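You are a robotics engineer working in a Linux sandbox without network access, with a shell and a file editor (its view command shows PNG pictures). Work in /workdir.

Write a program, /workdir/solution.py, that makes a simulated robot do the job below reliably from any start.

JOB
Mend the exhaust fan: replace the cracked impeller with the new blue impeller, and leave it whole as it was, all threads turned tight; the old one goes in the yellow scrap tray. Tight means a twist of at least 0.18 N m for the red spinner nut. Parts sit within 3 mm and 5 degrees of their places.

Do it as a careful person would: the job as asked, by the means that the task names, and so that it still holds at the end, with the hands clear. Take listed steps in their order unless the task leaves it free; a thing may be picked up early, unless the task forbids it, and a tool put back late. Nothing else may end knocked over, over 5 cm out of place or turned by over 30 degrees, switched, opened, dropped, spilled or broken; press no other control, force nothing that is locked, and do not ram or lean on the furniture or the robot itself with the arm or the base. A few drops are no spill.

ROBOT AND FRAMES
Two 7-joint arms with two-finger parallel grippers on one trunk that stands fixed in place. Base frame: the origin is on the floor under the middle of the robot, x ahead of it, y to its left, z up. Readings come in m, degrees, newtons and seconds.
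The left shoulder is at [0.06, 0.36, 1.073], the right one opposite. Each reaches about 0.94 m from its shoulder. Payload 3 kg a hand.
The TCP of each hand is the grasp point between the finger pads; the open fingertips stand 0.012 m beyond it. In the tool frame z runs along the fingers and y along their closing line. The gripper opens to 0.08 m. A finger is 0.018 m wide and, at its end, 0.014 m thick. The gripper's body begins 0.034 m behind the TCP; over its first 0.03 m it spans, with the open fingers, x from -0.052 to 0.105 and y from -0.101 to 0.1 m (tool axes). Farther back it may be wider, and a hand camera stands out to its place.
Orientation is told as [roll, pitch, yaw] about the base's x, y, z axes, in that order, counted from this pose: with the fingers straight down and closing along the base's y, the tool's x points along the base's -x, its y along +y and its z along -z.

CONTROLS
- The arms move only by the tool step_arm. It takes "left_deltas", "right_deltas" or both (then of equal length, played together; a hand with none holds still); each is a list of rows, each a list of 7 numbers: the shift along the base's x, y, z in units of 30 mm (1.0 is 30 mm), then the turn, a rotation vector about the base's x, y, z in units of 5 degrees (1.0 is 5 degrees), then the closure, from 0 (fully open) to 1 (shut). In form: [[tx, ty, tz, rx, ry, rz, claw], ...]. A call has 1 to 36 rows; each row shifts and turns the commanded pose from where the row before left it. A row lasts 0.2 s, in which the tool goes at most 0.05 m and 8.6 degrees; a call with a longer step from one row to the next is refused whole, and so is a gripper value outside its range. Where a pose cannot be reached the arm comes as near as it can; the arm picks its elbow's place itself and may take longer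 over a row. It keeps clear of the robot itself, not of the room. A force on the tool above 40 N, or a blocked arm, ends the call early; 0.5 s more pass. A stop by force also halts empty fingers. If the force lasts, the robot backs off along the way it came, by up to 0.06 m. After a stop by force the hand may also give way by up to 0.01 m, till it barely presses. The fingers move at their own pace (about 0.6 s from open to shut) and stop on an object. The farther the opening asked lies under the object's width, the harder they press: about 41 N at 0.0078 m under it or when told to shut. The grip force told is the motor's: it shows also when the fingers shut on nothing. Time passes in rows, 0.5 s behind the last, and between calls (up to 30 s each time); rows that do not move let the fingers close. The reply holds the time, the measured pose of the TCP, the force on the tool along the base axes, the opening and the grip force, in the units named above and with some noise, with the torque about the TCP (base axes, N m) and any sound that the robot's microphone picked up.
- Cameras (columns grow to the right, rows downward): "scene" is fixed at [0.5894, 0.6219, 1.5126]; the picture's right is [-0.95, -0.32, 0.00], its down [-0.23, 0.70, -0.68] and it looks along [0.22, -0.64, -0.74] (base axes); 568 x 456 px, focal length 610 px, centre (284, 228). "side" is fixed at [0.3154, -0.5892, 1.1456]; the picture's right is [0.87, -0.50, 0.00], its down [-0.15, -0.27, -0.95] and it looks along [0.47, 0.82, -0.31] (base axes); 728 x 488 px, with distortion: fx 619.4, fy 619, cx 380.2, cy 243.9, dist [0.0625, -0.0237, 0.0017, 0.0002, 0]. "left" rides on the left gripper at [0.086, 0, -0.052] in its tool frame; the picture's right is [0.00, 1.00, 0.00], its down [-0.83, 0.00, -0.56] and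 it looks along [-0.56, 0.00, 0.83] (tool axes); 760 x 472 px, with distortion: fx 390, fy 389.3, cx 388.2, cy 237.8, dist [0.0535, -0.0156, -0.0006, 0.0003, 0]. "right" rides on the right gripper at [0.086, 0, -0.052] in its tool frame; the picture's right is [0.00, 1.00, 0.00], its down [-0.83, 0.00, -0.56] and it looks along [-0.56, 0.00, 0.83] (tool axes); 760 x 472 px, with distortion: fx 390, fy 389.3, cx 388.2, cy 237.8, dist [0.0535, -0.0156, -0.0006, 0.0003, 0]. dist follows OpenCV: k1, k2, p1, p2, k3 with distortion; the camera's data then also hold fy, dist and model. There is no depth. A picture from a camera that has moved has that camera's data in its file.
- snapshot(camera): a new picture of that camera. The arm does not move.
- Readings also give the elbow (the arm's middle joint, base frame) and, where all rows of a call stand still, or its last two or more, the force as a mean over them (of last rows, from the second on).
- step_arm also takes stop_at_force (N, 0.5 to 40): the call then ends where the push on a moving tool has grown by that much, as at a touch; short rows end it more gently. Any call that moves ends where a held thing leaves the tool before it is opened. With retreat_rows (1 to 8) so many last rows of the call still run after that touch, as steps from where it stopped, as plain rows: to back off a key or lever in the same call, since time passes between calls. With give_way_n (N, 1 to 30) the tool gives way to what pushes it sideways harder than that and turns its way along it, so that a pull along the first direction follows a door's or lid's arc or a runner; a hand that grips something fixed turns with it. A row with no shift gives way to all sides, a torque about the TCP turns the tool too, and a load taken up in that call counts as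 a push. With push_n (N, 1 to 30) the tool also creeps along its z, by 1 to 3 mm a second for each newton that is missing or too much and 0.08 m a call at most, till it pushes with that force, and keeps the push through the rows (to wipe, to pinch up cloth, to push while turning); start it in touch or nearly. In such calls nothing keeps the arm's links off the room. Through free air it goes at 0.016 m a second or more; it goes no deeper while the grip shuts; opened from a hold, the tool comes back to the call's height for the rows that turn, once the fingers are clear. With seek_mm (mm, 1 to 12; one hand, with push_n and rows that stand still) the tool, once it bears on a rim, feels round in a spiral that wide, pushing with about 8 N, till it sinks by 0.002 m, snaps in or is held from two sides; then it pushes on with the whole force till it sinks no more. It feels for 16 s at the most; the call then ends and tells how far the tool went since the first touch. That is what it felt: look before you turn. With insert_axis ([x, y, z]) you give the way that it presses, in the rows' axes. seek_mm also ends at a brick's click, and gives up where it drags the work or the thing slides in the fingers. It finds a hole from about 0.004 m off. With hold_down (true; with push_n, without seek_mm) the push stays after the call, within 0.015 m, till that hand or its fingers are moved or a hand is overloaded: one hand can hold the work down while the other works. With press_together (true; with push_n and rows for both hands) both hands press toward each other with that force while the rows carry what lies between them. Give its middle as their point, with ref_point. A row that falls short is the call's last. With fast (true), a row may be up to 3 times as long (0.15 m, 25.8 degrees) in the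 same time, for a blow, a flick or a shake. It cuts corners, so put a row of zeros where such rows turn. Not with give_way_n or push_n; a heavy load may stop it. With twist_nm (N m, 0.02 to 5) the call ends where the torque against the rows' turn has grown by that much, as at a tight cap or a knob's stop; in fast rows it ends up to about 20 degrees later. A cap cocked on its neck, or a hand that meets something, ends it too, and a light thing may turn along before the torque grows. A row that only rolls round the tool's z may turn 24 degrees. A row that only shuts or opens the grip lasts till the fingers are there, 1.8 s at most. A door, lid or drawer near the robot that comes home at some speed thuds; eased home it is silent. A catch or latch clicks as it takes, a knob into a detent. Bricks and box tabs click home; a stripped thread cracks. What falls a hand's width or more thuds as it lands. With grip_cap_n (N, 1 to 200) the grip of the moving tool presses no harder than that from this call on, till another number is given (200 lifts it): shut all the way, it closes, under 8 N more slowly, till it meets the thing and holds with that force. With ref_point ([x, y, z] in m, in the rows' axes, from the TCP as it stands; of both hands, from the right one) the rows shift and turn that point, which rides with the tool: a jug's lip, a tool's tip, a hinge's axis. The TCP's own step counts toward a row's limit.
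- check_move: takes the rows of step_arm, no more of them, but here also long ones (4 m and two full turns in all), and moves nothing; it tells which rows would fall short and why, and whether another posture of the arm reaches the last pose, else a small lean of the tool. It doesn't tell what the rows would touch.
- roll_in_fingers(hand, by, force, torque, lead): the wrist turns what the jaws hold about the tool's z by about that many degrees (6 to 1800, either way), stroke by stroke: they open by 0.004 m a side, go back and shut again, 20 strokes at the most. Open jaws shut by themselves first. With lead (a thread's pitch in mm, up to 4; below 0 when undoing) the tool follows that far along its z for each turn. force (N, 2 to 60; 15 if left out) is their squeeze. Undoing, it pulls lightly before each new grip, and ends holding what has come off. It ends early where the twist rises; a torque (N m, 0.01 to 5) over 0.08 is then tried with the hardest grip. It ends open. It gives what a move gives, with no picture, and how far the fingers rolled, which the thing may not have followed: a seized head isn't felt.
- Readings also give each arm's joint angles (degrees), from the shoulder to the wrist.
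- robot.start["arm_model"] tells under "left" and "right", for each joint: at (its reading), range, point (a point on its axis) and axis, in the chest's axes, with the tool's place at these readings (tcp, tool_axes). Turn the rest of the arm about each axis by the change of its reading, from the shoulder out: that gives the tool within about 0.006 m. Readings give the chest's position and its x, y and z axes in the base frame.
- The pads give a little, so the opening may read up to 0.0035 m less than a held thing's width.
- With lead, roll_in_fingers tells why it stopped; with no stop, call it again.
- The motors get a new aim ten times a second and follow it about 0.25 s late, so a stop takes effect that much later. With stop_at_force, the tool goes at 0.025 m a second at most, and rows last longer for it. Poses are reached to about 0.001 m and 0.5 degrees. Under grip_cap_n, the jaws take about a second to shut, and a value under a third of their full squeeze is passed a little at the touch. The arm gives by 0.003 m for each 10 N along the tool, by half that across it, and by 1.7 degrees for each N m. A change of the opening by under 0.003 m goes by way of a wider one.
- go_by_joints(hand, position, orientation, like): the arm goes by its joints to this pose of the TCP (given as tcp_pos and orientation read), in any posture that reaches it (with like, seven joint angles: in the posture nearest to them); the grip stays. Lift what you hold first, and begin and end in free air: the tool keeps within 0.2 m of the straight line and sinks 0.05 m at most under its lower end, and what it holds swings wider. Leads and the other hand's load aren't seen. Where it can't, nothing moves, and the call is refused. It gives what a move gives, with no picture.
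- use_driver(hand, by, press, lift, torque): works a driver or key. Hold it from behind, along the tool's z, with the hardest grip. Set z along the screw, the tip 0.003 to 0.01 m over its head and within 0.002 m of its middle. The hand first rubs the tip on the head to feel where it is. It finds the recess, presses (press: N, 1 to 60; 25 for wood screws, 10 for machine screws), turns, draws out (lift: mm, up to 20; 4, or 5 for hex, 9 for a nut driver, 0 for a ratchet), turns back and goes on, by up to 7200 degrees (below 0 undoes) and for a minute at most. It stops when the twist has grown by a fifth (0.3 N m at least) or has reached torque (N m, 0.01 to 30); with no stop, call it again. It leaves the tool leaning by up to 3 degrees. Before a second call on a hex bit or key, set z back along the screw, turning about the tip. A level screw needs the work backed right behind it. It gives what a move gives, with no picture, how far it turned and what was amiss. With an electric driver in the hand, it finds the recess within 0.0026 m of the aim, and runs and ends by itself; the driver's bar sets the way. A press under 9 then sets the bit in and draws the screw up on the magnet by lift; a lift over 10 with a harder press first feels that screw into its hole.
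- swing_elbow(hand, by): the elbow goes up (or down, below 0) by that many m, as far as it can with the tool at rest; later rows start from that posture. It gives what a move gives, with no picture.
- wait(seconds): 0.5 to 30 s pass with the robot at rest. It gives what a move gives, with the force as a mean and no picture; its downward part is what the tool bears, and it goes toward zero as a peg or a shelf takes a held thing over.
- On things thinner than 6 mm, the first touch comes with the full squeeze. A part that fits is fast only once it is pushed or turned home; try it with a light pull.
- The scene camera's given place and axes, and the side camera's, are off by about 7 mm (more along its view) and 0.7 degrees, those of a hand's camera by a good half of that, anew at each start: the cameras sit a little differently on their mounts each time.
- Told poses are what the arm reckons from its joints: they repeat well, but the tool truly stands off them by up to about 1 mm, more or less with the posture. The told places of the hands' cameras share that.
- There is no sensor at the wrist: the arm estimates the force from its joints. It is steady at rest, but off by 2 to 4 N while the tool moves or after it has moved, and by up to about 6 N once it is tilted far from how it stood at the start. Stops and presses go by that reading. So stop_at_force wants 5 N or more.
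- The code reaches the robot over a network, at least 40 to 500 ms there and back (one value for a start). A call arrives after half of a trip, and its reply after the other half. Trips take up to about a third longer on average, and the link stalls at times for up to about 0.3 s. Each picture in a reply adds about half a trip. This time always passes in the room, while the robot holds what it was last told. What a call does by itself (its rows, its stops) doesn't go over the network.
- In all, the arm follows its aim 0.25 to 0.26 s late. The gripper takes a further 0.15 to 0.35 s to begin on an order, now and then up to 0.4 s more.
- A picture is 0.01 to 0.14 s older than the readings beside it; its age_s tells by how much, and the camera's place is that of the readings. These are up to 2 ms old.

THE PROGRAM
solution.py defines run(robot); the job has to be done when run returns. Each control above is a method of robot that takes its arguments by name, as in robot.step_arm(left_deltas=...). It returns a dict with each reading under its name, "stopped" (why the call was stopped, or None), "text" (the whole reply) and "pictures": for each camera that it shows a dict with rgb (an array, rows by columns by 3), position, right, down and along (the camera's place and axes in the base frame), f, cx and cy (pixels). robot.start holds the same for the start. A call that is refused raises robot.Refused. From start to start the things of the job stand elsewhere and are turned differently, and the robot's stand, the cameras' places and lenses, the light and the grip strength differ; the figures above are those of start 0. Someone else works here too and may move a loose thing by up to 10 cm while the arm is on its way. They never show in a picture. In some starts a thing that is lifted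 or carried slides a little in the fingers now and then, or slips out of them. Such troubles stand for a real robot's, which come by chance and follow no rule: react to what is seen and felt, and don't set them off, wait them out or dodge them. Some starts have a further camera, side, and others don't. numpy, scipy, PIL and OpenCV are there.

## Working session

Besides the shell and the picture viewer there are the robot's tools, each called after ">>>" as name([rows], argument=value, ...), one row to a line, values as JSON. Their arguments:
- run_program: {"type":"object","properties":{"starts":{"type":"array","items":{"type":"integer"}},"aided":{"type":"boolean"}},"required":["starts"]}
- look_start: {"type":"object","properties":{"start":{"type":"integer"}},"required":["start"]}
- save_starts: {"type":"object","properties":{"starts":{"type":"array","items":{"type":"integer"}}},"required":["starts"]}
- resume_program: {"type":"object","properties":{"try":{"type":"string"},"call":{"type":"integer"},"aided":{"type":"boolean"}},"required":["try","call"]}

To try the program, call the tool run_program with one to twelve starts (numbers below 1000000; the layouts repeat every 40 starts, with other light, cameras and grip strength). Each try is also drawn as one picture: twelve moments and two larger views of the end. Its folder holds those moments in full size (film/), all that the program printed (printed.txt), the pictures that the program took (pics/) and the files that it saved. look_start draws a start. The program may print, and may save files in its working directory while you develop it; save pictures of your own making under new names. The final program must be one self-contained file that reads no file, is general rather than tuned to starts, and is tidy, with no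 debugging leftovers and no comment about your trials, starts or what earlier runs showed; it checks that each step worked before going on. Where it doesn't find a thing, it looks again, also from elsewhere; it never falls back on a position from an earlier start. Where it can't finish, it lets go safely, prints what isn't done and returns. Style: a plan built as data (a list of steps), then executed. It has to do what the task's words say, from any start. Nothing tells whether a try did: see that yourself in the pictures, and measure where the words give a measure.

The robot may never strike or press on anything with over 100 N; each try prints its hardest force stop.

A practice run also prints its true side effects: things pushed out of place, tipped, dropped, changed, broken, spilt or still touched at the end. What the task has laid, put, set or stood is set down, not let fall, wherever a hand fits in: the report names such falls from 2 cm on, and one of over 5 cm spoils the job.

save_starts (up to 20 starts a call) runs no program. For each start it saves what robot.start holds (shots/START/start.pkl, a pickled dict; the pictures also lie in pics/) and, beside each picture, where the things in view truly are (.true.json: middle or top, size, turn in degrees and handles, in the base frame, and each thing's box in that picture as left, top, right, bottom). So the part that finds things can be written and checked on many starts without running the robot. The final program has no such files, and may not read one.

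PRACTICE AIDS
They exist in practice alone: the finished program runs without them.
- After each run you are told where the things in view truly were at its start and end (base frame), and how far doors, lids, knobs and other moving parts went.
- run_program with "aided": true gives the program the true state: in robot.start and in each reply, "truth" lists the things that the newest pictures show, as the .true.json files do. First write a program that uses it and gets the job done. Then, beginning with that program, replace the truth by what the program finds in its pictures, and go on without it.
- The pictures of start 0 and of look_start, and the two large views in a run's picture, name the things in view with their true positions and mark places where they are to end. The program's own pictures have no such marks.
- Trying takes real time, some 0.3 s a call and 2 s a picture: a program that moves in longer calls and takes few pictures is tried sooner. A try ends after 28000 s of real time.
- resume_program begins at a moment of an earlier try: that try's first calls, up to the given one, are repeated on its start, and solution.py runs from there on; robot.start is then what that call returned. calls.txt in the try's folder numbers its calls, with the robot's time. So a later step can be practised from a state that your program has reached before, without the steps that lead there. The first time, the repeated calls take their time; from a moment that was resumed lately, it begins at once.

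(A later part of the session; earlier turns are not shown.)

>>> run_program(starts=[311204,572040,86428,733220,150070,904410,267732,641832,39659,825609])

```text
start 311204: the program ran to its end; ended at 492 s after 171 calls; force stops 0; side effects: none; picture: runs/034_start311204/film.png
truly, at the start (base frame, m): new blue impeller middle [0.782, 0.171, 0.756], turned -74.0 degrees; red spinner nut middle [0.685, 0.01, 0.815], turned -90.0 degrees; white grille middle [0.685, 0.01, 0.822], turned -90.0 degrees; cracked impeller middle [0.685, 0.008, 0.79], turned -90.0 degrees; scrap top [0.695, -0.165, 0.744], turned -90.0 degrees; kitchen scale tare button middle [0.724, 0.415, 0.899], slid to -0.0 (shut 0.0, open 0.002); white outlet module middle [0.64, -0.33, 0.754], turned -90.0 degrees; white switch module middle [0.64, -0.399, 0.756], turned -90.0 degrees; kitchen scale middle [0.81, 0.47, 0.889], turned -90.0 degrees; yellow scrap tray middle [0.695, -0.165, 0.752], turned -90.0 degrees; black fuse module middle [0.64, -0.456, 0.758], turned -90.0 degrees; speed knob middle [0.75, -0.305, 0.749], turned -90.0 degrees; white switch module middle [0.64, -0.513, 0.756], turned -90.0 degrees
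truly, at the end (base frame, m): new blue impeller middle [0.682, 0.009, 0.79], turned -150.0 degrees; red spinner nut middle [0.685, 0.01, 0.815], turned 93.0 degrees; white grille middle [0.685, 0.01, 0.822], turned -90.0 degrees; cracked impeller middle [0.696, -0.165, 0.76], turned -15.0 degrees; scrap top [0.695, -0.165, 0.744], turned -90.0 degrees; kitchen scale tare button middle [0.724, 0.415, 0.899], slid to -0.0 (shut 0.0, open 0.002); white switch module middle [0.64, -0.399, 0.756], turned -90.0 degrees; white outlet module middle [0.64, -0.33, 0.754], turned -90.0 degrees; black fuse module middle [0.64, -0.456, 0.758], turned -90.0 degrees; white switch module middle [0.64, -0.513, 0.756], turned -90.0 degrees; kitchen scale middle [0.81, 0.47, 0.889], turned -90.0 degrees; grey regulator module middle [0.64, -0.582, 0.759], turned -90.0 degrees; speed knob middle [0.75, -0.305, 0.749], turned -90.0 degrees
truly, parts that move: kitchen scale tare button slides from 0 (shut) to 2 (open) mm: -0 at the start, -0 to -0 on the way, -0 at the end; right test bench drawer slides from 0 (shut) to 385 (open) mm: 0 at the start, 0 to 0 on the way, 0 at the end; red test button slides from 0 (shut) to 4 (open) mm: -0 at the start, -0 to -0 on the way, -0 at the end; tester power switch slides from 0 (shut) to 18 (open) mm: 0 at the start, 0 to 0 on the way, 0 at the end; tester needle turns from 0 (shut) to 95 (open) degrees: 0 at the start, 0 to 0 on the way, 0 at the end; heat knob turns from 0 (shut) to 270 (open) degrees: 0 at the start, 0 to 0 on the way, 0 at the end
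The nut held against a twist of 0.21 N m.
The fan is mended.

start 572040: the program ran to its end; ended at 480 s after 172 calls; force stops 0; side effects: none; picture: runs/034_start572040/film.png
truly, at the start (base frame, m): new blue impeller middle [0.732, 0.237, 0.756], turned -79.0 degrees; red spinner nut middle [0.785, 0.06, 0.815], turned -90.0 degrees; white grille middle [0.785, 0.06, 0.822], turned -90.0 degrees; cracked impeller middle [0.785, 0.058, 0.79], turned -90.0 degrees; scrap top [0.795, -0.115, 0.744], turned -90.0 degrees; kitchen scale tare button middle [0.824, 0.465, 0.899], slid to -0.0 (shut 0.0, open 0.002); white outlet module middle [0.74, -0.28, 0.754], turned -90.0 degrees; white switch module middle [0.74, -0.349, 0.756], turned -90.0 degrees; black fuse module middle [0.74, -0.406, 0.758], turned -90.0 degrees
truly, at the end (base frame, m): new blue impeller middle [0.783, 0.059, 0.79], turned -151.0 degrees; red spinner nut middle [0.785, 0.06, 0.815], turned 93.0 degrees; white grille middle [0.785, 0.06, 0.822], turned -90.0 degrees; cracked impeller middle [0.793, -0.117, 0.76], turned -82.0 degrees; scrap top [0.795, -0.115, 0.744], turned -90.0 degrees; kitchen scale tare button middle [0.824, 0.465, 0.899], slid to -0.0 (shut 0.0, open 0.002); white switch module middle [0.74, -0.349, 0.756], turned -90.0 degrees; black fuse module middle [0.74, -0.406, 0.758], turned -90.0 degrees; white outlet module middle [0.74, -0.28, 0.754], turned -90.0 degrees; white switch module middle [0.74, -0.463, 0.756], turned -90.0 degrees
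truly, parts that move: kitchen scale tare button slides from 0 (shut) to 2 (open) mm: -0 at the start, -0 to -0 on the way, -0 at the end; red test button slides from 0 (shut) to 4 (open) mm: -0 at the start, -0 to -0 on the way, -0 at the end; right test bench drawer slides from 0 (shut) to 385 (open) mm: 0 at the start, 0 to 0 on the way, 0 at the end; tester power switch slides from 0 (shut) to 18 (open) mm: 0 at the start, 0 to 0 on the way, 0 at the end; tester needle turns from 0 (shut) to 95 (open) degrees: 0 at the start, 0 to 0 on the way, 0 at the end; heat knob turns from 0 (shut) to 270 (open) degrees: 0 at the start, 0 to 0 on the way, 0 at the end
The nut held against a twist of 0.21 N m.
The fan is mended.

start 86428: the program ran to its end; ended at 443 s after 173 calls; force stops 0; side effects: none; picture: runs/034_start86428/film.png
truly, at the start (base frame, m): new blue impeller middle [0.649, 0.025, 0.756], turned 111.0 degrees; red spinner nut middle [0.685, -0.14, 0.815], turned -90.0 degrees; white grille middle [0.685, -0.14, 0.822], turned -90.0 degrees; cracked impeller middle [0.685, -0.142, 0.79], turned -90.0 degrees; scrap top [0.695, -0.315, 0.744], turned -90.0 degrees; kitchen scale tare button middle [0.724, 0.265, 0.899], slid to -0.0 (shut 0.0, open 0.002); white outlet module middle [0.64, -0.48, 0.754], turned -90.0 degrees; white switch module middle [0.64, -0.549, 0.756], turned -90.0 degrees; black fuse module middle [0.64, -0.606, 0.758], turned -90.0 degrees; yellow scrap tray middle [0.695, -0.315, 0.752], turned -90.0 degrees; speed knob middle [0.75, -0.455, 0.749], turned -90.0 degrees; white switch module middle [0.64, -0.663, 0.756], turned -90.0 degrees; kitchen scale middle [0.81, 0.32, 0.889], turned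 -90.0 degrees; grey regulator module middle [0.64, -0.732, 0.759], turned -90.0 degrees
truly, at the end (base frame, m): new blue impeller middle [0.686, -0.138, 0.79], turned 67.0 degrees; red spinner nut middle [0.685, -0.14, 0.815], turned 97.0 degrees; white grille middle [0.685, -0.14, 0.822], turned -90.0 degrees; cracked impeller middle [0.696, -0.316, 0.76], turned -38.0 degrees; scrap top [0.695, -0.315, 0.744], turned -90.0 degrees; kitchen scale tare button middle [0.724, 0.265, 0.899], slid to -0.0 (shut 0.0, open 0.002); white outlet module middle [0.64, -0.48, 0.754], turned -90.0 degrees; kitchen scale middle [0.81, 0.32, 0.889], turned -90.0 degrees; yellow scrap tray middle [0.695, -0.315, 0.752], turned -90.0 degrees; white switch module middle [0.64, -0.549, 0.756], turned -90.0 degrees; black fuse module middle [0.64, -0.606, 0.758], turned -90.0 degrees
truly, parts that move: kitchen scale tare button slides from 0 (shut) to 2 (open) mm: -0 at the start, -0 to -0 on the way, -0 at the end; right test bench drawer slides from 0 (shut) to 385 (open) mm: 0 at the start, 0 to 0 on the way, 0 at the end; red test button slides from 0 (shut) to 4 (open) mm: -0 at the start, -0 to -0 on the way, -0 at the end; tester power switch slides from 0 (shut) to 18 (open) mm: 0 at the start, 0 to 0 on the way, 0 at the end; tester needle turns from 0 (shut) to 95 (open) degrees: 0 at the start, 0 to 0 on the way, 0 at the end; heat knob turns from 0 (shut) to 270 (open) degrees: 0 at the start, 0 to 0 on the way, 0 at the end
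The nut held against a twist of 0.21 N m.
The fan is mended.

start 733220: the program ran to its end; ended at 448 s after 182 calls; force stops 0; side effects: none; picture: runs/034_start733220/film.png
truly, at the start (base frame, m): new blue impeller middle [0.7, 0.078, 0.756], turned 24.0 degrees; red spinner nut middle [0.685, -0.09, 0.815], turned -90.0 degrees; white grille middle [0.685, -0.09, 0.822], turned -90.0 degrees; cracked impeller middle [0.685, -0.092, 0.79], turned -90.0 degrees; scrap top [0.695, -0.265, 0.744], turned -90.0 degrees; kitchen scale tare button middle [0.724, 0.315, 0.899], slid to -0.0 (shut 0.0, open 0.002); white outlet module middle [0.64, -0.43, 0.754], turned -90.0 degrees; yellow scrap tray middle [0.695, -0.265, 0.752], turned -90.0 degrees; white switch module middle [0.64, -0.499, 0.756], turned -90.0 degrees; speed knob middle [0.75, -0.405, 0.749], turned -90.0 degrees; black fuse module middle [0.64, -0.556, 0.758], turned -90.0 degrees; kitchen scale middle [0.81, 0.37, 0.889], turned -90.0 degrees; white switch module middle [0.64, -0.613, 0.756], turned -90.0 degrees
truly, at the end (base frame, m): new blue impeller middle [0.688, -0.09, 0.79], turned -7.0 degrees; red spinner nut middle [0.685, -0.09, 0.815], turned 87.0 degrees; white grille middle [0.685, -0.09, 0.822], turned -90.0 degrees; cracked impeller middle [0.695, -0.266, 0.76], turned -46.0 degrees; scrap top [0.695, -0.265, 0.744], turned -90.0 degrees; kitchen scale tare button middle [0.724, 0.315, 0.899], slid to -0.0 (shut 0.0, open 0.002); white outlet module middle [0.64, -0.43, 0.754], turned -90.0 degrees; white switch module middle [0.64, -0.499, 0.756], turned -90.0 degrees; kitchen scale middle [0.81, 0.37, 0.889], turned -90.0 degrees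; black fuse module middle [0.64, -0.556, 0.758], turned -90.0 degrees; yellow scrap tray middle [0.695, -0.265, 0.752], turned -90.0 degrees; speed knob middle [0.75, -0.405, 0.749], turned -90.0 degrees; white switch module middle [0.64, -0.613, 0.756], turned -90.0 degrees
truly, parts that move: kitchen scale tare button slides from 0 (shut) to 2 (open) mm: -0 at the start, -0 to -0 on the way, -0 at the end; right test bench drawer slides from 0 (shut) to 385 (open) mm: 0 at the start, 0 to 0 on the way, 0 at the end; red test button slides from 0 (shut) to 4 (open) mm: -0 at the start, -0 to -0 on the way, -0 at the end; tester power switch slides from 0 (shut) to 18 (open) mm: 0 at the start, 0 to 0 on the way, 0 at the end; tester needle turns from 0 (shut) to 95 (open) degrees: 0 at the start, 0 to 0 on the way, 0 at the end
The nut held against a twist of 0.21 N m.
The fan is mended.

start 150070: the program ran to its end; ended at 466 s after 171 calls; force stops 0; side effects: none; picture: runs/034_start150070/film.png
truly, at the start (base frame, m): new blue impeller middle [0.701, 0.146, 0.756], turned -33.0 degrees; red spinner nut middle [0.685, -0.04, 0.815], turned -90.0 degrees; white grille middle [0.685, -0.04, 0.822], turned -90.0 degrees; cracked impeller middle [0.685, -0.042, 0.79], turned -90.0 degrees; scrap top [0.695, -0.215, 0.744], turned -90.0 degrees; white outlet module middle [0.64, -0.38, 0.754], turned -90.0 degrees; kitchen scale tare button middle [0.724, 0.365, 0.899], slid to -0.0 (shut 0.0, open 0.002); white switch module middle [0.64, -0.449, 0.756], turned -90.0 degrees; yellow scrap tray middle [0.695, -0.215, 0.752], turned -90.0 degrees; black fuse module middle [0.64, -0.506, 0.758], turned -90.0 degrees; speed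 knob middle [0.75, -0.355, 0.749], turned -90.0 degrees; white switch module middle [0.64, -0.563, 0.756], turned -90.0 degrees; kitchen scale middle [0.81, 0.42, 0.889], turned -90.0 degrees
truly, at the end (base frame, m): new blue impeller middle [0.685, -0.042, 0.79], turned -88.0 degrees; red spinner nut middle [0.685, -0.04, 0.815], turned 91.0 degrees; white grille middle [0.685, -0.04, 0.822], turned -90.0 degrees; cracked impeller middle [0.694, -0.216, 0.76], turned -54.0 degrees; scrap top [0.695, -0.215, 0.744], turned -90.0 degrees; kitchen scale tare button middle [0.724, 0.365, 0.899], slid to -0.0 (shut 0.0, open 0.002); white outlet module middle [0.64, -0.38, 0.754], turned -90.0 degrees; white switch module middle [0.64, -0.449, 0.756], turned -90.0 degrees; black fuse module middle [0.64, -0.506, 0.758], turned -90.0 degrees; kitchen scale middle [0.81, 0.42, 0.889], turned -90.0 degrees; white switch module middle [0.64, -0.563, 0.756], turned -90.0 degrees; yellow scrap tray middle [0.695, -0.215, 0.752], turned -90.0 degrees; speed knob middle [0.75, -0.355, 0.749], turned -90.0 degrees
truly, parts that move: kitchen scale tare button slides from 0 (shut) to 2 (open) mm: -0 at the start, -0 to -0 on the way, -0 at the end; right test bench drawer slides from 0 (shut) to 385 (open) mm: 0 at the start, 0 to 0 on the way, 0 at the end; red test button slides from 0 (shut) to 4 (open) mm: -0 at the start, -0 to -0 on the way, -0 at the end; tester power switch slides from 0 (shut) to 18 (open) mm: 0 at the start, 0 to 0 on the way, 0 at the end; tester needle turns from 0 (shut) to 95 (open) degrees: 0 at the start, 0 to 0 on the way, 0 at the end
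The nut held against a twist of 0.21 N m.
The fan is mended.

start 904410: the program ran to its end; ended at 474 s after 171 calls; force stops 0; side effects: none; picture: runs/034_start904410/film.png
truly, at the start (base frame, m): new blue impeller middle [0.7, 0.223, 0.756], turned -34.0 degrees; red spinner nut middle [0.735, 0.06, 0.815], turned -90.0 degrees; white grille middle [0.735, 0.06, 0.822], turned -90.0 degrees; cracked impeller middle [0.735, 0.058, 0.79], turned -90.0 degrees; scrap top [0.745, -0.115, 0.744], turned -90.0 degrees; kitchen scale tare button middle [0.774, 0.465, 0.899], slid to -0.0 (shut 0.0, open 0.002); white outlet module middle [0.69, -0.28, 0.754], turned -90.0 degrees; white switch module middle [0.69, -0.349, 0.756], turned -90.0 degrees; kitchen scale middle [0.86, 0.52, 0.889], turned -90.0 degrees
truly, at the end (base frame, m): new blue impeller middle [0.737, 0.06, 0.79], turned -6.0 degrees; red spinner nut middle [0.735, 0.06, 0.815], turned 90.0 degrees; white grille middle [0.735, 0.06, 0.822], turned -90.0 degrees; cracked impeller middle [0.747, -0.113, 0.76], turned -4.0 degrees; scrap top [0.745, -0.115, 0.744], turned -90.0 degrees; white switch module middle [0.69, -0.349, 0.756], turned -90.0 degrees; black fuse module middle [0.69, -0.406, 0.758], turned -90.0 degrees; white outlet module middle [0.69, -0.28, 0.754], turned -90.0 degrees; white switch module middle [0.69, -0.463, 0.756], turned -90.0 degrees; grey regulator module middle [0.69, -0.532, 0.759], turned -90.0 degrees
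truly, parts that move: kitchen scale tare button slides from 0 (shut) to 2 (open) mm: -0 at the start, -0 to -0 on the way, -0 at the end; right test bench drawer slides from 0 (shut) to 385 (open) mm: 0 at the start, 0 to 0 on the way, 0 at the end; red test button slides from 0 (shut) to 4 (open) mm: -0 at the start, -0 to -0 on the way, -0 at the end; tester power switch slides from 0 (shut) to 18 (open) mm: 0 at the start, 0 to 0 on the way, 0 at the end; tester needle turns from 0 (shut) to 95 (open) degrees: 0 at the start, 0 to 0 on the way, 0 at the end; heat knob turns from 0 (shut) to 270 (open) degrees: 0 at the start, 0 to 0 on the way, 0 at the end
The nut held against a twist of 0.21 N m.
The fan is mended.

start 267732: the program ran to its end; ended at 551 s after 224 calls; force stops 0; side effects: none; picture: runs/034_start267732/film.png
truly, at the start (base frame, m): new blue impeller middle [0.746, 0.164, 0.756], turned 162.0 degrees; red spinner nut middle [0.735, 0.01, 0.815], turned -90.0 degrees; white grille middle [0.735, 0.01, 0.822], turned -90.0 degrees; cracked impeller middle [0.735, 0.008, 0.79], turned -90.0 degrees; scrap top [0.745, -0.165, 0.744], turned -90.0 degrees; white outlet module middle [0.69, -0.33, 0.754], turned -90.0 degrees; white switch module middle [0.69, -0.399, 0.756], turned -90.0 degrees; yellow scrap tray middle [0.745, -0.165, 0.752], turned -90.0 degrees; speed knob middle [0.8, -0.305, 0.749], turned -90.0 degrees; kitchen scale tare button middle [0.774, 0.415, 0.899], slid to -0.0 (shut 0.0, open 0.002); black fuse module middle [0.69, -0.456, 0.758], turned -90.0 degrees; white switch module middle [0.69, -0.513, 0.756], turned -90.0 degrees; grey regulator module middle [0.69, -0.582, 0.759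], turned -90.0 degrees; kitchen scale middle [0.86, 0.47, 0.889], turned -90.0 degrees
truly, at the end (base frame, m): new blue impeller middle [0.736, 0.012, 0.79], turned 70.0 degrees; red spinner nut middle [0.735, 0.01, 0.815], turned 81.0 degrees; white grille middle [0.735, 0.01, 0.822], turned -90.0 degrees; cracked impeller middle [0.746, -0.165, 0.76], turned -5.0 degrees; scrap top [0.745, -0.165, 0.744], turned -90.0 degrees; kitchen scale tare button middle [0.774, 0.415, 0.899], slid to -0.0 (shut 0.0, open 0.002); white switch module middle [0.69, -0.399, 0.756], turned -90.0 degrees; white outlet module middle [0.69, -0.33, 0.754], turned -90.0 degrees; black fuse module middle [0.69, -0.456, 0.758], turned -90.0 degrees; white switch module middle [0.69, -0.513, 0.756], turned -90.0 degrees
truly, parts that move: kitchen scale tare button slides from 0 (shut) to 2 (open) mm: -0 at the start, -0 to -0 on the way, -0 at the end; red test button slides from 0 (shut) to 4 (open) mm: -0 at the start, -0 to -0 on the way, -0 at the end; right test bench drawer slides from 0 (shut) to 385 (open) mm: 0 at the start, 0 to 0 on the way, 0 at the end; tester power switch slides from 0 (shut) to 18 (open) mm: 0 at the start, 0 to 0 on the way, 0 at the end; tester needle turns from 0 (shut) to 95 (open) degrees: 0 at the start, 0 to 0 on the way, 0 at the end
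Could not fit the new impeller: the new impeller slipped out of the fingers.
Could not fit the new impeller: the new impeller slipped out of the fingers.
Could not fit the new impeller: the fingers did not close on the new impeller (gap 0.000 m).
The nut held against a twist of 0.21 N m.
The fan is mended.

start 641832: the program ran to its end; ended at 473 s after 183 calls; force stops 0; side effects: none; picture: runs/034_start641832/film.png
truly, at the start (base frame, m): new blue impeller middle [0.661, 0.109, 0.756], turned 65.0 degrees; red spinner nut middle [0.685, -0.04, 0.815], turned -90.0 degrees; white grille middle [0.685, -0.04, 0.822], turned -90.0 degrees; cracked impeller middle [0.685, -0.042, 0.79], turned -90.0 degrees; scrap top [0.695, -0.215, 0.744], turned -90.0 degrees; kitchen scale tare button middle [0.724, 0.365, 0.899], slid to -0.0 (shut 0.0, open 0.002); kitchen scale middle [0.81, 0.42, 0.889], turned -90.0 degrees; white outlet module middle [0.64, -0.38, 0.754], turned -90.0 degrees; yellow scrap tray middle [0.695, -0.215, 0.752], turned -90.0 degrees; white switch module middle [0.64, -0.449, 0.756], turned -90.0 degrees
truly, at the end (base frame, m): new blue impeller middle [0.688, -0.04, 0.79], turned 1.0 degrees; red spinner nut middle [0.685, -0.04, 0.815], turned 95.0 degrees; white grille middle [0.685, -0.04, 0.822], turned -90.0 degrees; cracked impeller middle [0.694, -0.215, 0.76], turned -54.0 degrees; scrap top [0.695, -0.215, 0.744], turned -90.0 degrees; kitchen scale tare button middle [0.724, 0.365, 0.899], slid to -0.0 (shut 0.0, open 0.002); white outlet module middle [0.64, -0.38, 0.754], turned -90.0 degrees; white switch module middle [0.64, -0.449, 0.756], turned -90.0 degrees; black fuse module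 middle [0.64, -0.506, 0.758], turned -90.0 degrees; kitchen scale middle [0.81, 0.42, 0.889], turned -90.0 degrees; white switch module middle [0.64, -0.563, 0.756], turned -90.0 degrees; yellow scrap tray middle [0.695, -0.215, 0.752], turned -90.0 degrees; speed knob middle [0.75, -0.355, 0.749], turned -90.0 degrees
truly, parts that move: kitchen scale tare button slides from 0 (shut) to 2 (open) mm: -0 at the start, -0 to -0 on the way, -0 at the end; right test bench drawer slides from 0 (shut) to 385 (open) mm: 0 at the start, 0 to 0 on the way, 0 at the end; red test button slides from 0 (shut) to 4 (open) mm: -0 at the start, -0 to -0 on the way, -0 at the end; tester power switch slides from 0 (shut) to 18 (open) mm: 0 at the start, 0 to 0 on the way, 0 at the end; tester needle turns from 0 (shut) to 95 (open) degrees: 0 at the start, 0 to 0 on the way, 0 at the end
Could not fit the new impeller: the new impeller is no longer where it was seen.
The nut held against a twist of 0.21 N m.
The fan is mended.

start 39659: the program ran to its end; ended at 524 s after 183 calls; force stops 0; side effects: none; picture: runs/034_start39659/film.png
truly, at the start (base frame, m): new blue impeller middle [0.785, 0.204, 0.756], turned 157.0 degrees; red spinner nut middle [0.735, 0.01, 0.815], turned -90.0 degrees; white grille middle [0.735, 0.01, 0.822], turned -90.0 degrees; cracked impeller middle [0.735, 0.008, 0.79], turned -90.0 degrees; scrap top [0.745, -0.165, 0.744], turned -90.0 degrees; kitchen scale tare button middle [0.774, 0.415, 0.899], slid to -0.0 (shut 0.0, open 0.002); white outlet module middle [0.69, -0.33, 0.754], turned -90.0 degrees; kitchen scale middle [0.86, 0.47, 0.889], turned -90.0 degrees; yellow scrap tray middle [0.745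, -0.165, 0.752], turned -90.0 degrees
truly, at the end (base frame, m): new blue impeller middle [0.736, 0.012, 0.79], turned 56.0 degrees; red spinner nut middle [0.735, 0.01, 0.815], turned 93.0 degrees; white grille middle [0.735, 0.01, 0.822], turned -90.0 degrees; cracked impeller middle [0.745, -0.163, 0.76], turned -4.0 degrees; scrap top [0.745, -0.165, 0.744], turned -90.0 degrees; kitchen scale tare button middle [0.774, 0.415, 0.899], slid to -0.0 (shut 0.0, open 0.002); white switch module middle [0.69, -0.399, 0.756], turned -90.0 degrees; white outlet module middle [0.69, -0.33, 0.754], turned -90.0 degrees; black fuse module middle [0.69, -0.456, 0.758], turned -90.0 degrees; white switch module middle [0.69, -0.513, 0.756], turned -90.0 degrees
truly, parts that move: kitchen scale tare button slides from 0 (shut) to 2 (open) mm: -0 at the start, -0 to -0 on the way, -0 at the end; right test bench drawer slides from 0 (shut) to 385 (open) mm: 0 at the start, 0 to 0 on the way, 0 at the end; red test button slides from 0 (shut) to 4 (open) mm: -0 at the start, -0 to -0 on the way, -0 at the end; tester power switch slides from 0 (shut) to 18 (open) mm: 0 at the start, 0 to 0 on the way, 0 at the end; tester needle turns from 0 (shut) to 95 (open) degrees: 0 at the start, 0 to 0 on the way, 0 at the end
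The nut held against a twist of 0.21 N m.
The fan is mended.

start 825609: the program ran to its end; ended at 451 s after 174 calls; force stops 0; side effects: none; picture: runs/034_start825609/film.png
truly, at the start (base frame, m): new blue impeller middle [0.794, 0.125, 0.756], turned -122.0 degrees; red spinner nut middle [0.735, -0.04, 0.815], turned -90.0 degrees; white grille middle [0.735, -0.04, 0.822], turned -90.0 degrees; cracked impeller middle [0.735, -0.042, 0.79], turned -90.0 degrees; scrap top [0.745, -0.215, 0.744], turned -90.0 degrees; white outlet module middle [0.69, -0.38, 0.754], turned -90.0 degrees; white switch module middle [0.69, -0.449, 0.756], turned -90.0 degrees; black fuse module middle [0.69, -0.506, 0.758], turned -90.0 degrees; yellow scrap tray middle [0.745, -0.215, 0.752], turned -90.0 degrees; speed knob middle [0.8, -0.355, 0.749], turned -90.0 degrees; kitchen scale tare button middle [0.774, 0.365, 0.899], slid to -0.0 (shut 0.0, open 0.002); white switch module middle [0.69, -0.563, 0.756], turned -90.0 degrees; grey regulator module middle [0.69, -0.632, 0.759], turned -90.0 degrees
truly, at the end (base frame, m): new blue impeller middle [0.733, -0.041, 0.79], turned -156.0 degrees; red spinner nut middle [0.735, -0.04, 0.815], turned 88.0 degrees; white grille middle [0.735, -0.04, 0.822], turned -90.0 degrees; cracked impeller middle [0.744, -0.217, 0.76], turned -45.0 degrees; scrap top [0.745, -0.215, 0.744], turned -90.0 degrees; kitchen scale tare button middle [0.774, 0.365, 0.899], slid to -0.0 (shut 0.0, open 0.002); white outlet module middle [0.69, -0.38, 0.754], turned -90.0 degrees; white switch module middle [0.69, -0.449, 0.756], turned -90.0 degrees; black fuse module middle [0.69, -0.506, 0.758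], turned -90.0 degrees; white switch module middle [0.69, -0.563, 0.756], turned -90.0 degrees
truly, parts that move: kitchen scale tare button slides from 0 (shut) to 2 (open) mm: -0 at the start, -0 to -0 on the way, -0 at the end; right test bench drawer slides from 0 (shut) to 385 (open) mm: 0 at the start, 0 to 0 on the way, 0 at the end; red test button slides from 0 (shut) to 4 (open) mm: -0 at the start, -0 to -0 on the way, -0 at the end; tester power switch slides from 0 (shut) to 18 (open) mm: 0 at the start, 0 to 0 on the way, 0 at the end; tester needle turns from 0 (shut) to 95 (open) degrees: 0 at the start, 0 to 0 on the way, 0 at the end
The nut held against a twist of 0.21 N m.
The fan is mended.
```

```bash
cd /workdir && cmp solution.py dev/final_v32.py && echo same && wc -l solution.py && ls runs | tail -15 && ls runs/034_start267732 && cat runs/034_start267732/printed.txt
```

```text
same
1278 solution.py
033_start715171
033_start815082
033_start846536
033_start902885
033_start926726
034_start150070
034_start267732
034_start311204
034_start39659
034_start572040
034_start641832
034_start733220
034_start825609
034_start86428
034_start904410
calls.txt
film
film.png
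pics
printed.txt
solution.py
Could not fit the new impeller: the new impeller slipped out of the fingers.
Could not fit the new impeller: the new impeller slipped out of the fingers.
Could not fit the new impeller: the fingers did not close on the new impeller (gap 0.000 m).
The nut held against a twist of 0.21 N m.
The fan is mended.
```

View /workdir/runs/034_start267732/film.png

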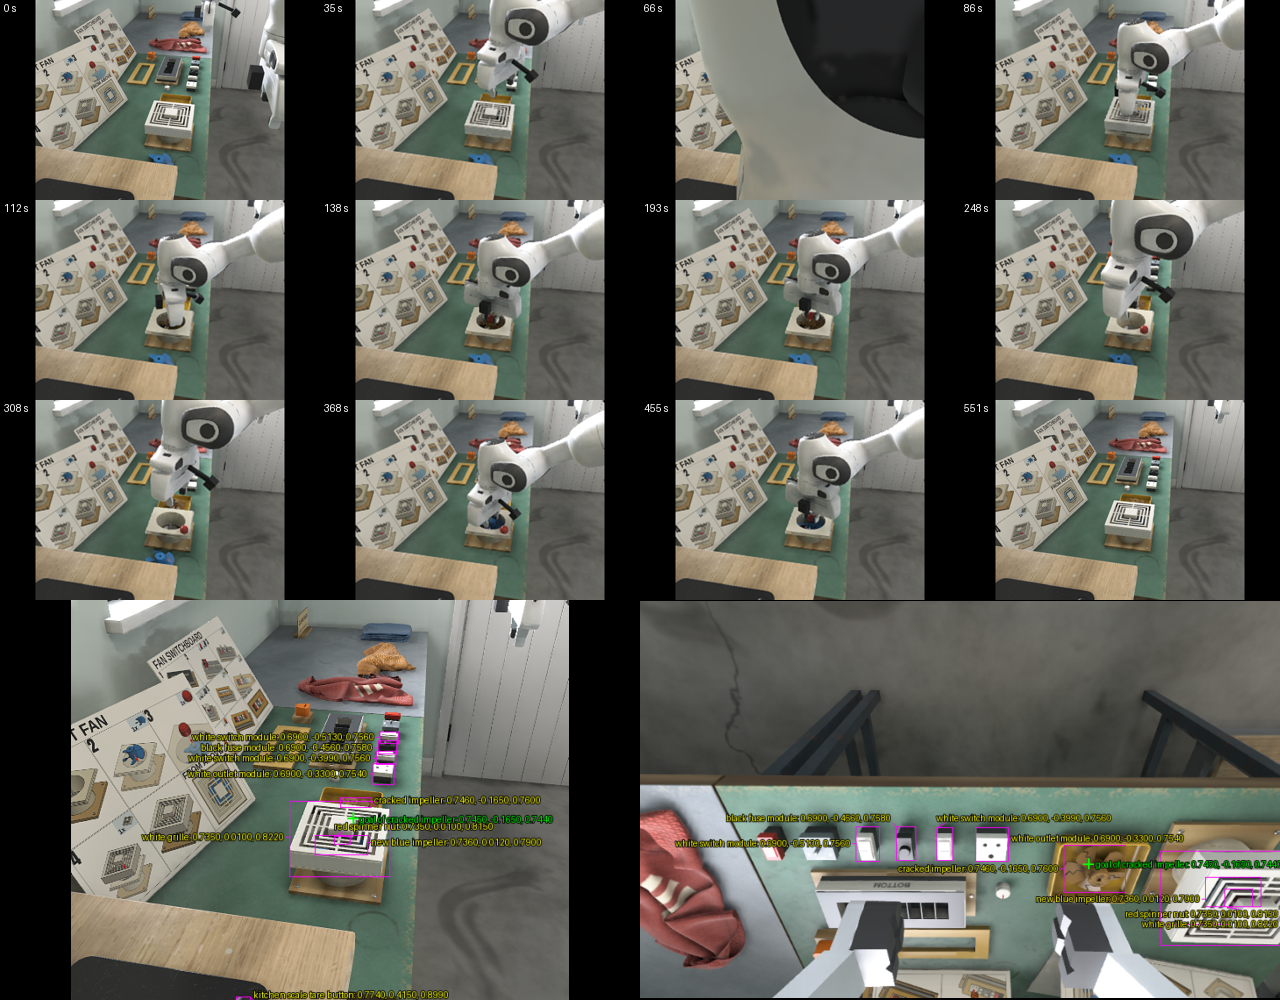

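```bash
cd /workdir && wc -l runs/034_start267732/calls.txt && awk '{print substr($0,1,190)}' runs/034_start267732/calls.txt | sed -n 55,135p; ls runs/034_start267732/pics | grep png | tr '\n' ' '
```

```text
224 runs/034_start267732/calls.txt
55 151.8 s step_arm
56 158.5 s step_arm
57 165.3 s step_arm
58 172.2 s step_arm
59 179.1 s step_arm
60 186.0 s step_arm
61 192.8 s step_arm
62 194.7 s step_arm
63 198.1 s step_arm
64 199.2 s step_arm
65 200.5 s step_arm
66 205.2 s step_arm
67 205.3 s snapshot
68 208.5 s step_arm
69 211.6 s step_arm
70 211.7 s snapshot
71 213.3 s step_arm
72 215.9 s step_arm
73 218.6 s step_arm
74 219.7 s step_arm
75 220.7 s step_arm
76 223.8 s step_arm
77 224.8 s step_arm
78 226.3 s step_arm
79 228.8 s step_arm
80 232.4 s step_arm
81 232.6 s snapshot
82 234.7 s step_arm
83 237.7 s step_arm
84 238.9 s step_arm
85 240.2 s step_arm
86 240.3 s snapshot
87 244.6 s step_arm
88 247.7 s step_arm
89 247.8 s snapshot
90 252.4 s step_arm
91 256.3 s step_arm
92 256.4 s snapshot
93 258.2 s step_arm
94 260.9 s step_arm
95 261.9 s step_arm
96 263.0 s step_arm
97 266.0 s step_arm
98 267.1 s step_arm
99 268.2 s step_arm
100 270.2 s step_arm
101 272.3 s step_arm
102 273.7 s step_arm
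103 274.9 s step_arm
104 277.2 s step_arm
105 277.4 s snapshot
106 282.1 s step_arm
107 285.7 s step_arm
108 285.9 s snapshot
109 287.6 s step_arm
110 290.2 s step_arm
111 291.3 s step_arm
112 294.4 s step_arm
113 295.4 s step_arm
114 296.9 s step_arm
115 299.1 s step_arm
116 300.3 s step_arm
117 301.6 s step_arm
118 303.9 s step_arm
119 304.0 s snapshot
120 307.9 s step_arm
121 312.2 s step_arm
122 312.3 s snapshot
123 314.0 s step_arm
124 316.7 s step_arm
125 317.8 s step_arm
126 318.9 s step_arm
127 322.0 s step_arm
128 323.1 s step_arm
129 324.8 s step_arm
130 326.0 s step_arm
131 327.2 s step_arm
132 331.7 s step_arm
133 331.9 s snapshot
134 337.1 s step_arm
135 341.4 s step_arm
000_left.png 000_right.png 000_scene.png 000_side.png 004_right.png 007_right.png 009_right.png 013_left.png 016_left.png 018_left.png 025_left.png 028_left.png 030_left.png 042_left.png 051_left.png 091_left.png 094_right.png 107_right.png 112_right.png 116_left.png 119_left.png 134_left.png 137_left.png 149_left.png 153_left.png 165_left.png 168_left.png 182_left.png 184_left.png 187_left.png 243_left.png 246_left.png 257_left.png 264_left.png 
```

```bash
cd /workdir && python -c "
from PIL import Image, ImageDraw
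d='runs/034_start267732/pics/'
n=['116_left','119_left','134_left','137_left','149_left','153_left','165_left','168_left','182_left']
W,H=507,315
m=Image.new('RGB',(W*3,H*3))
for i,k in enumerate(n):
    im=Image.open(d+k+'.png').convert('RGB').resize((W,H))
    ImageDraw.Draw(im).text((5,5),k,fill=(255,255,0))
    m.paste(im,((i%3)*W,(i//3)*H))
m.save('/tmp/slips_267732.png')
"
```

```text
(no output)
```

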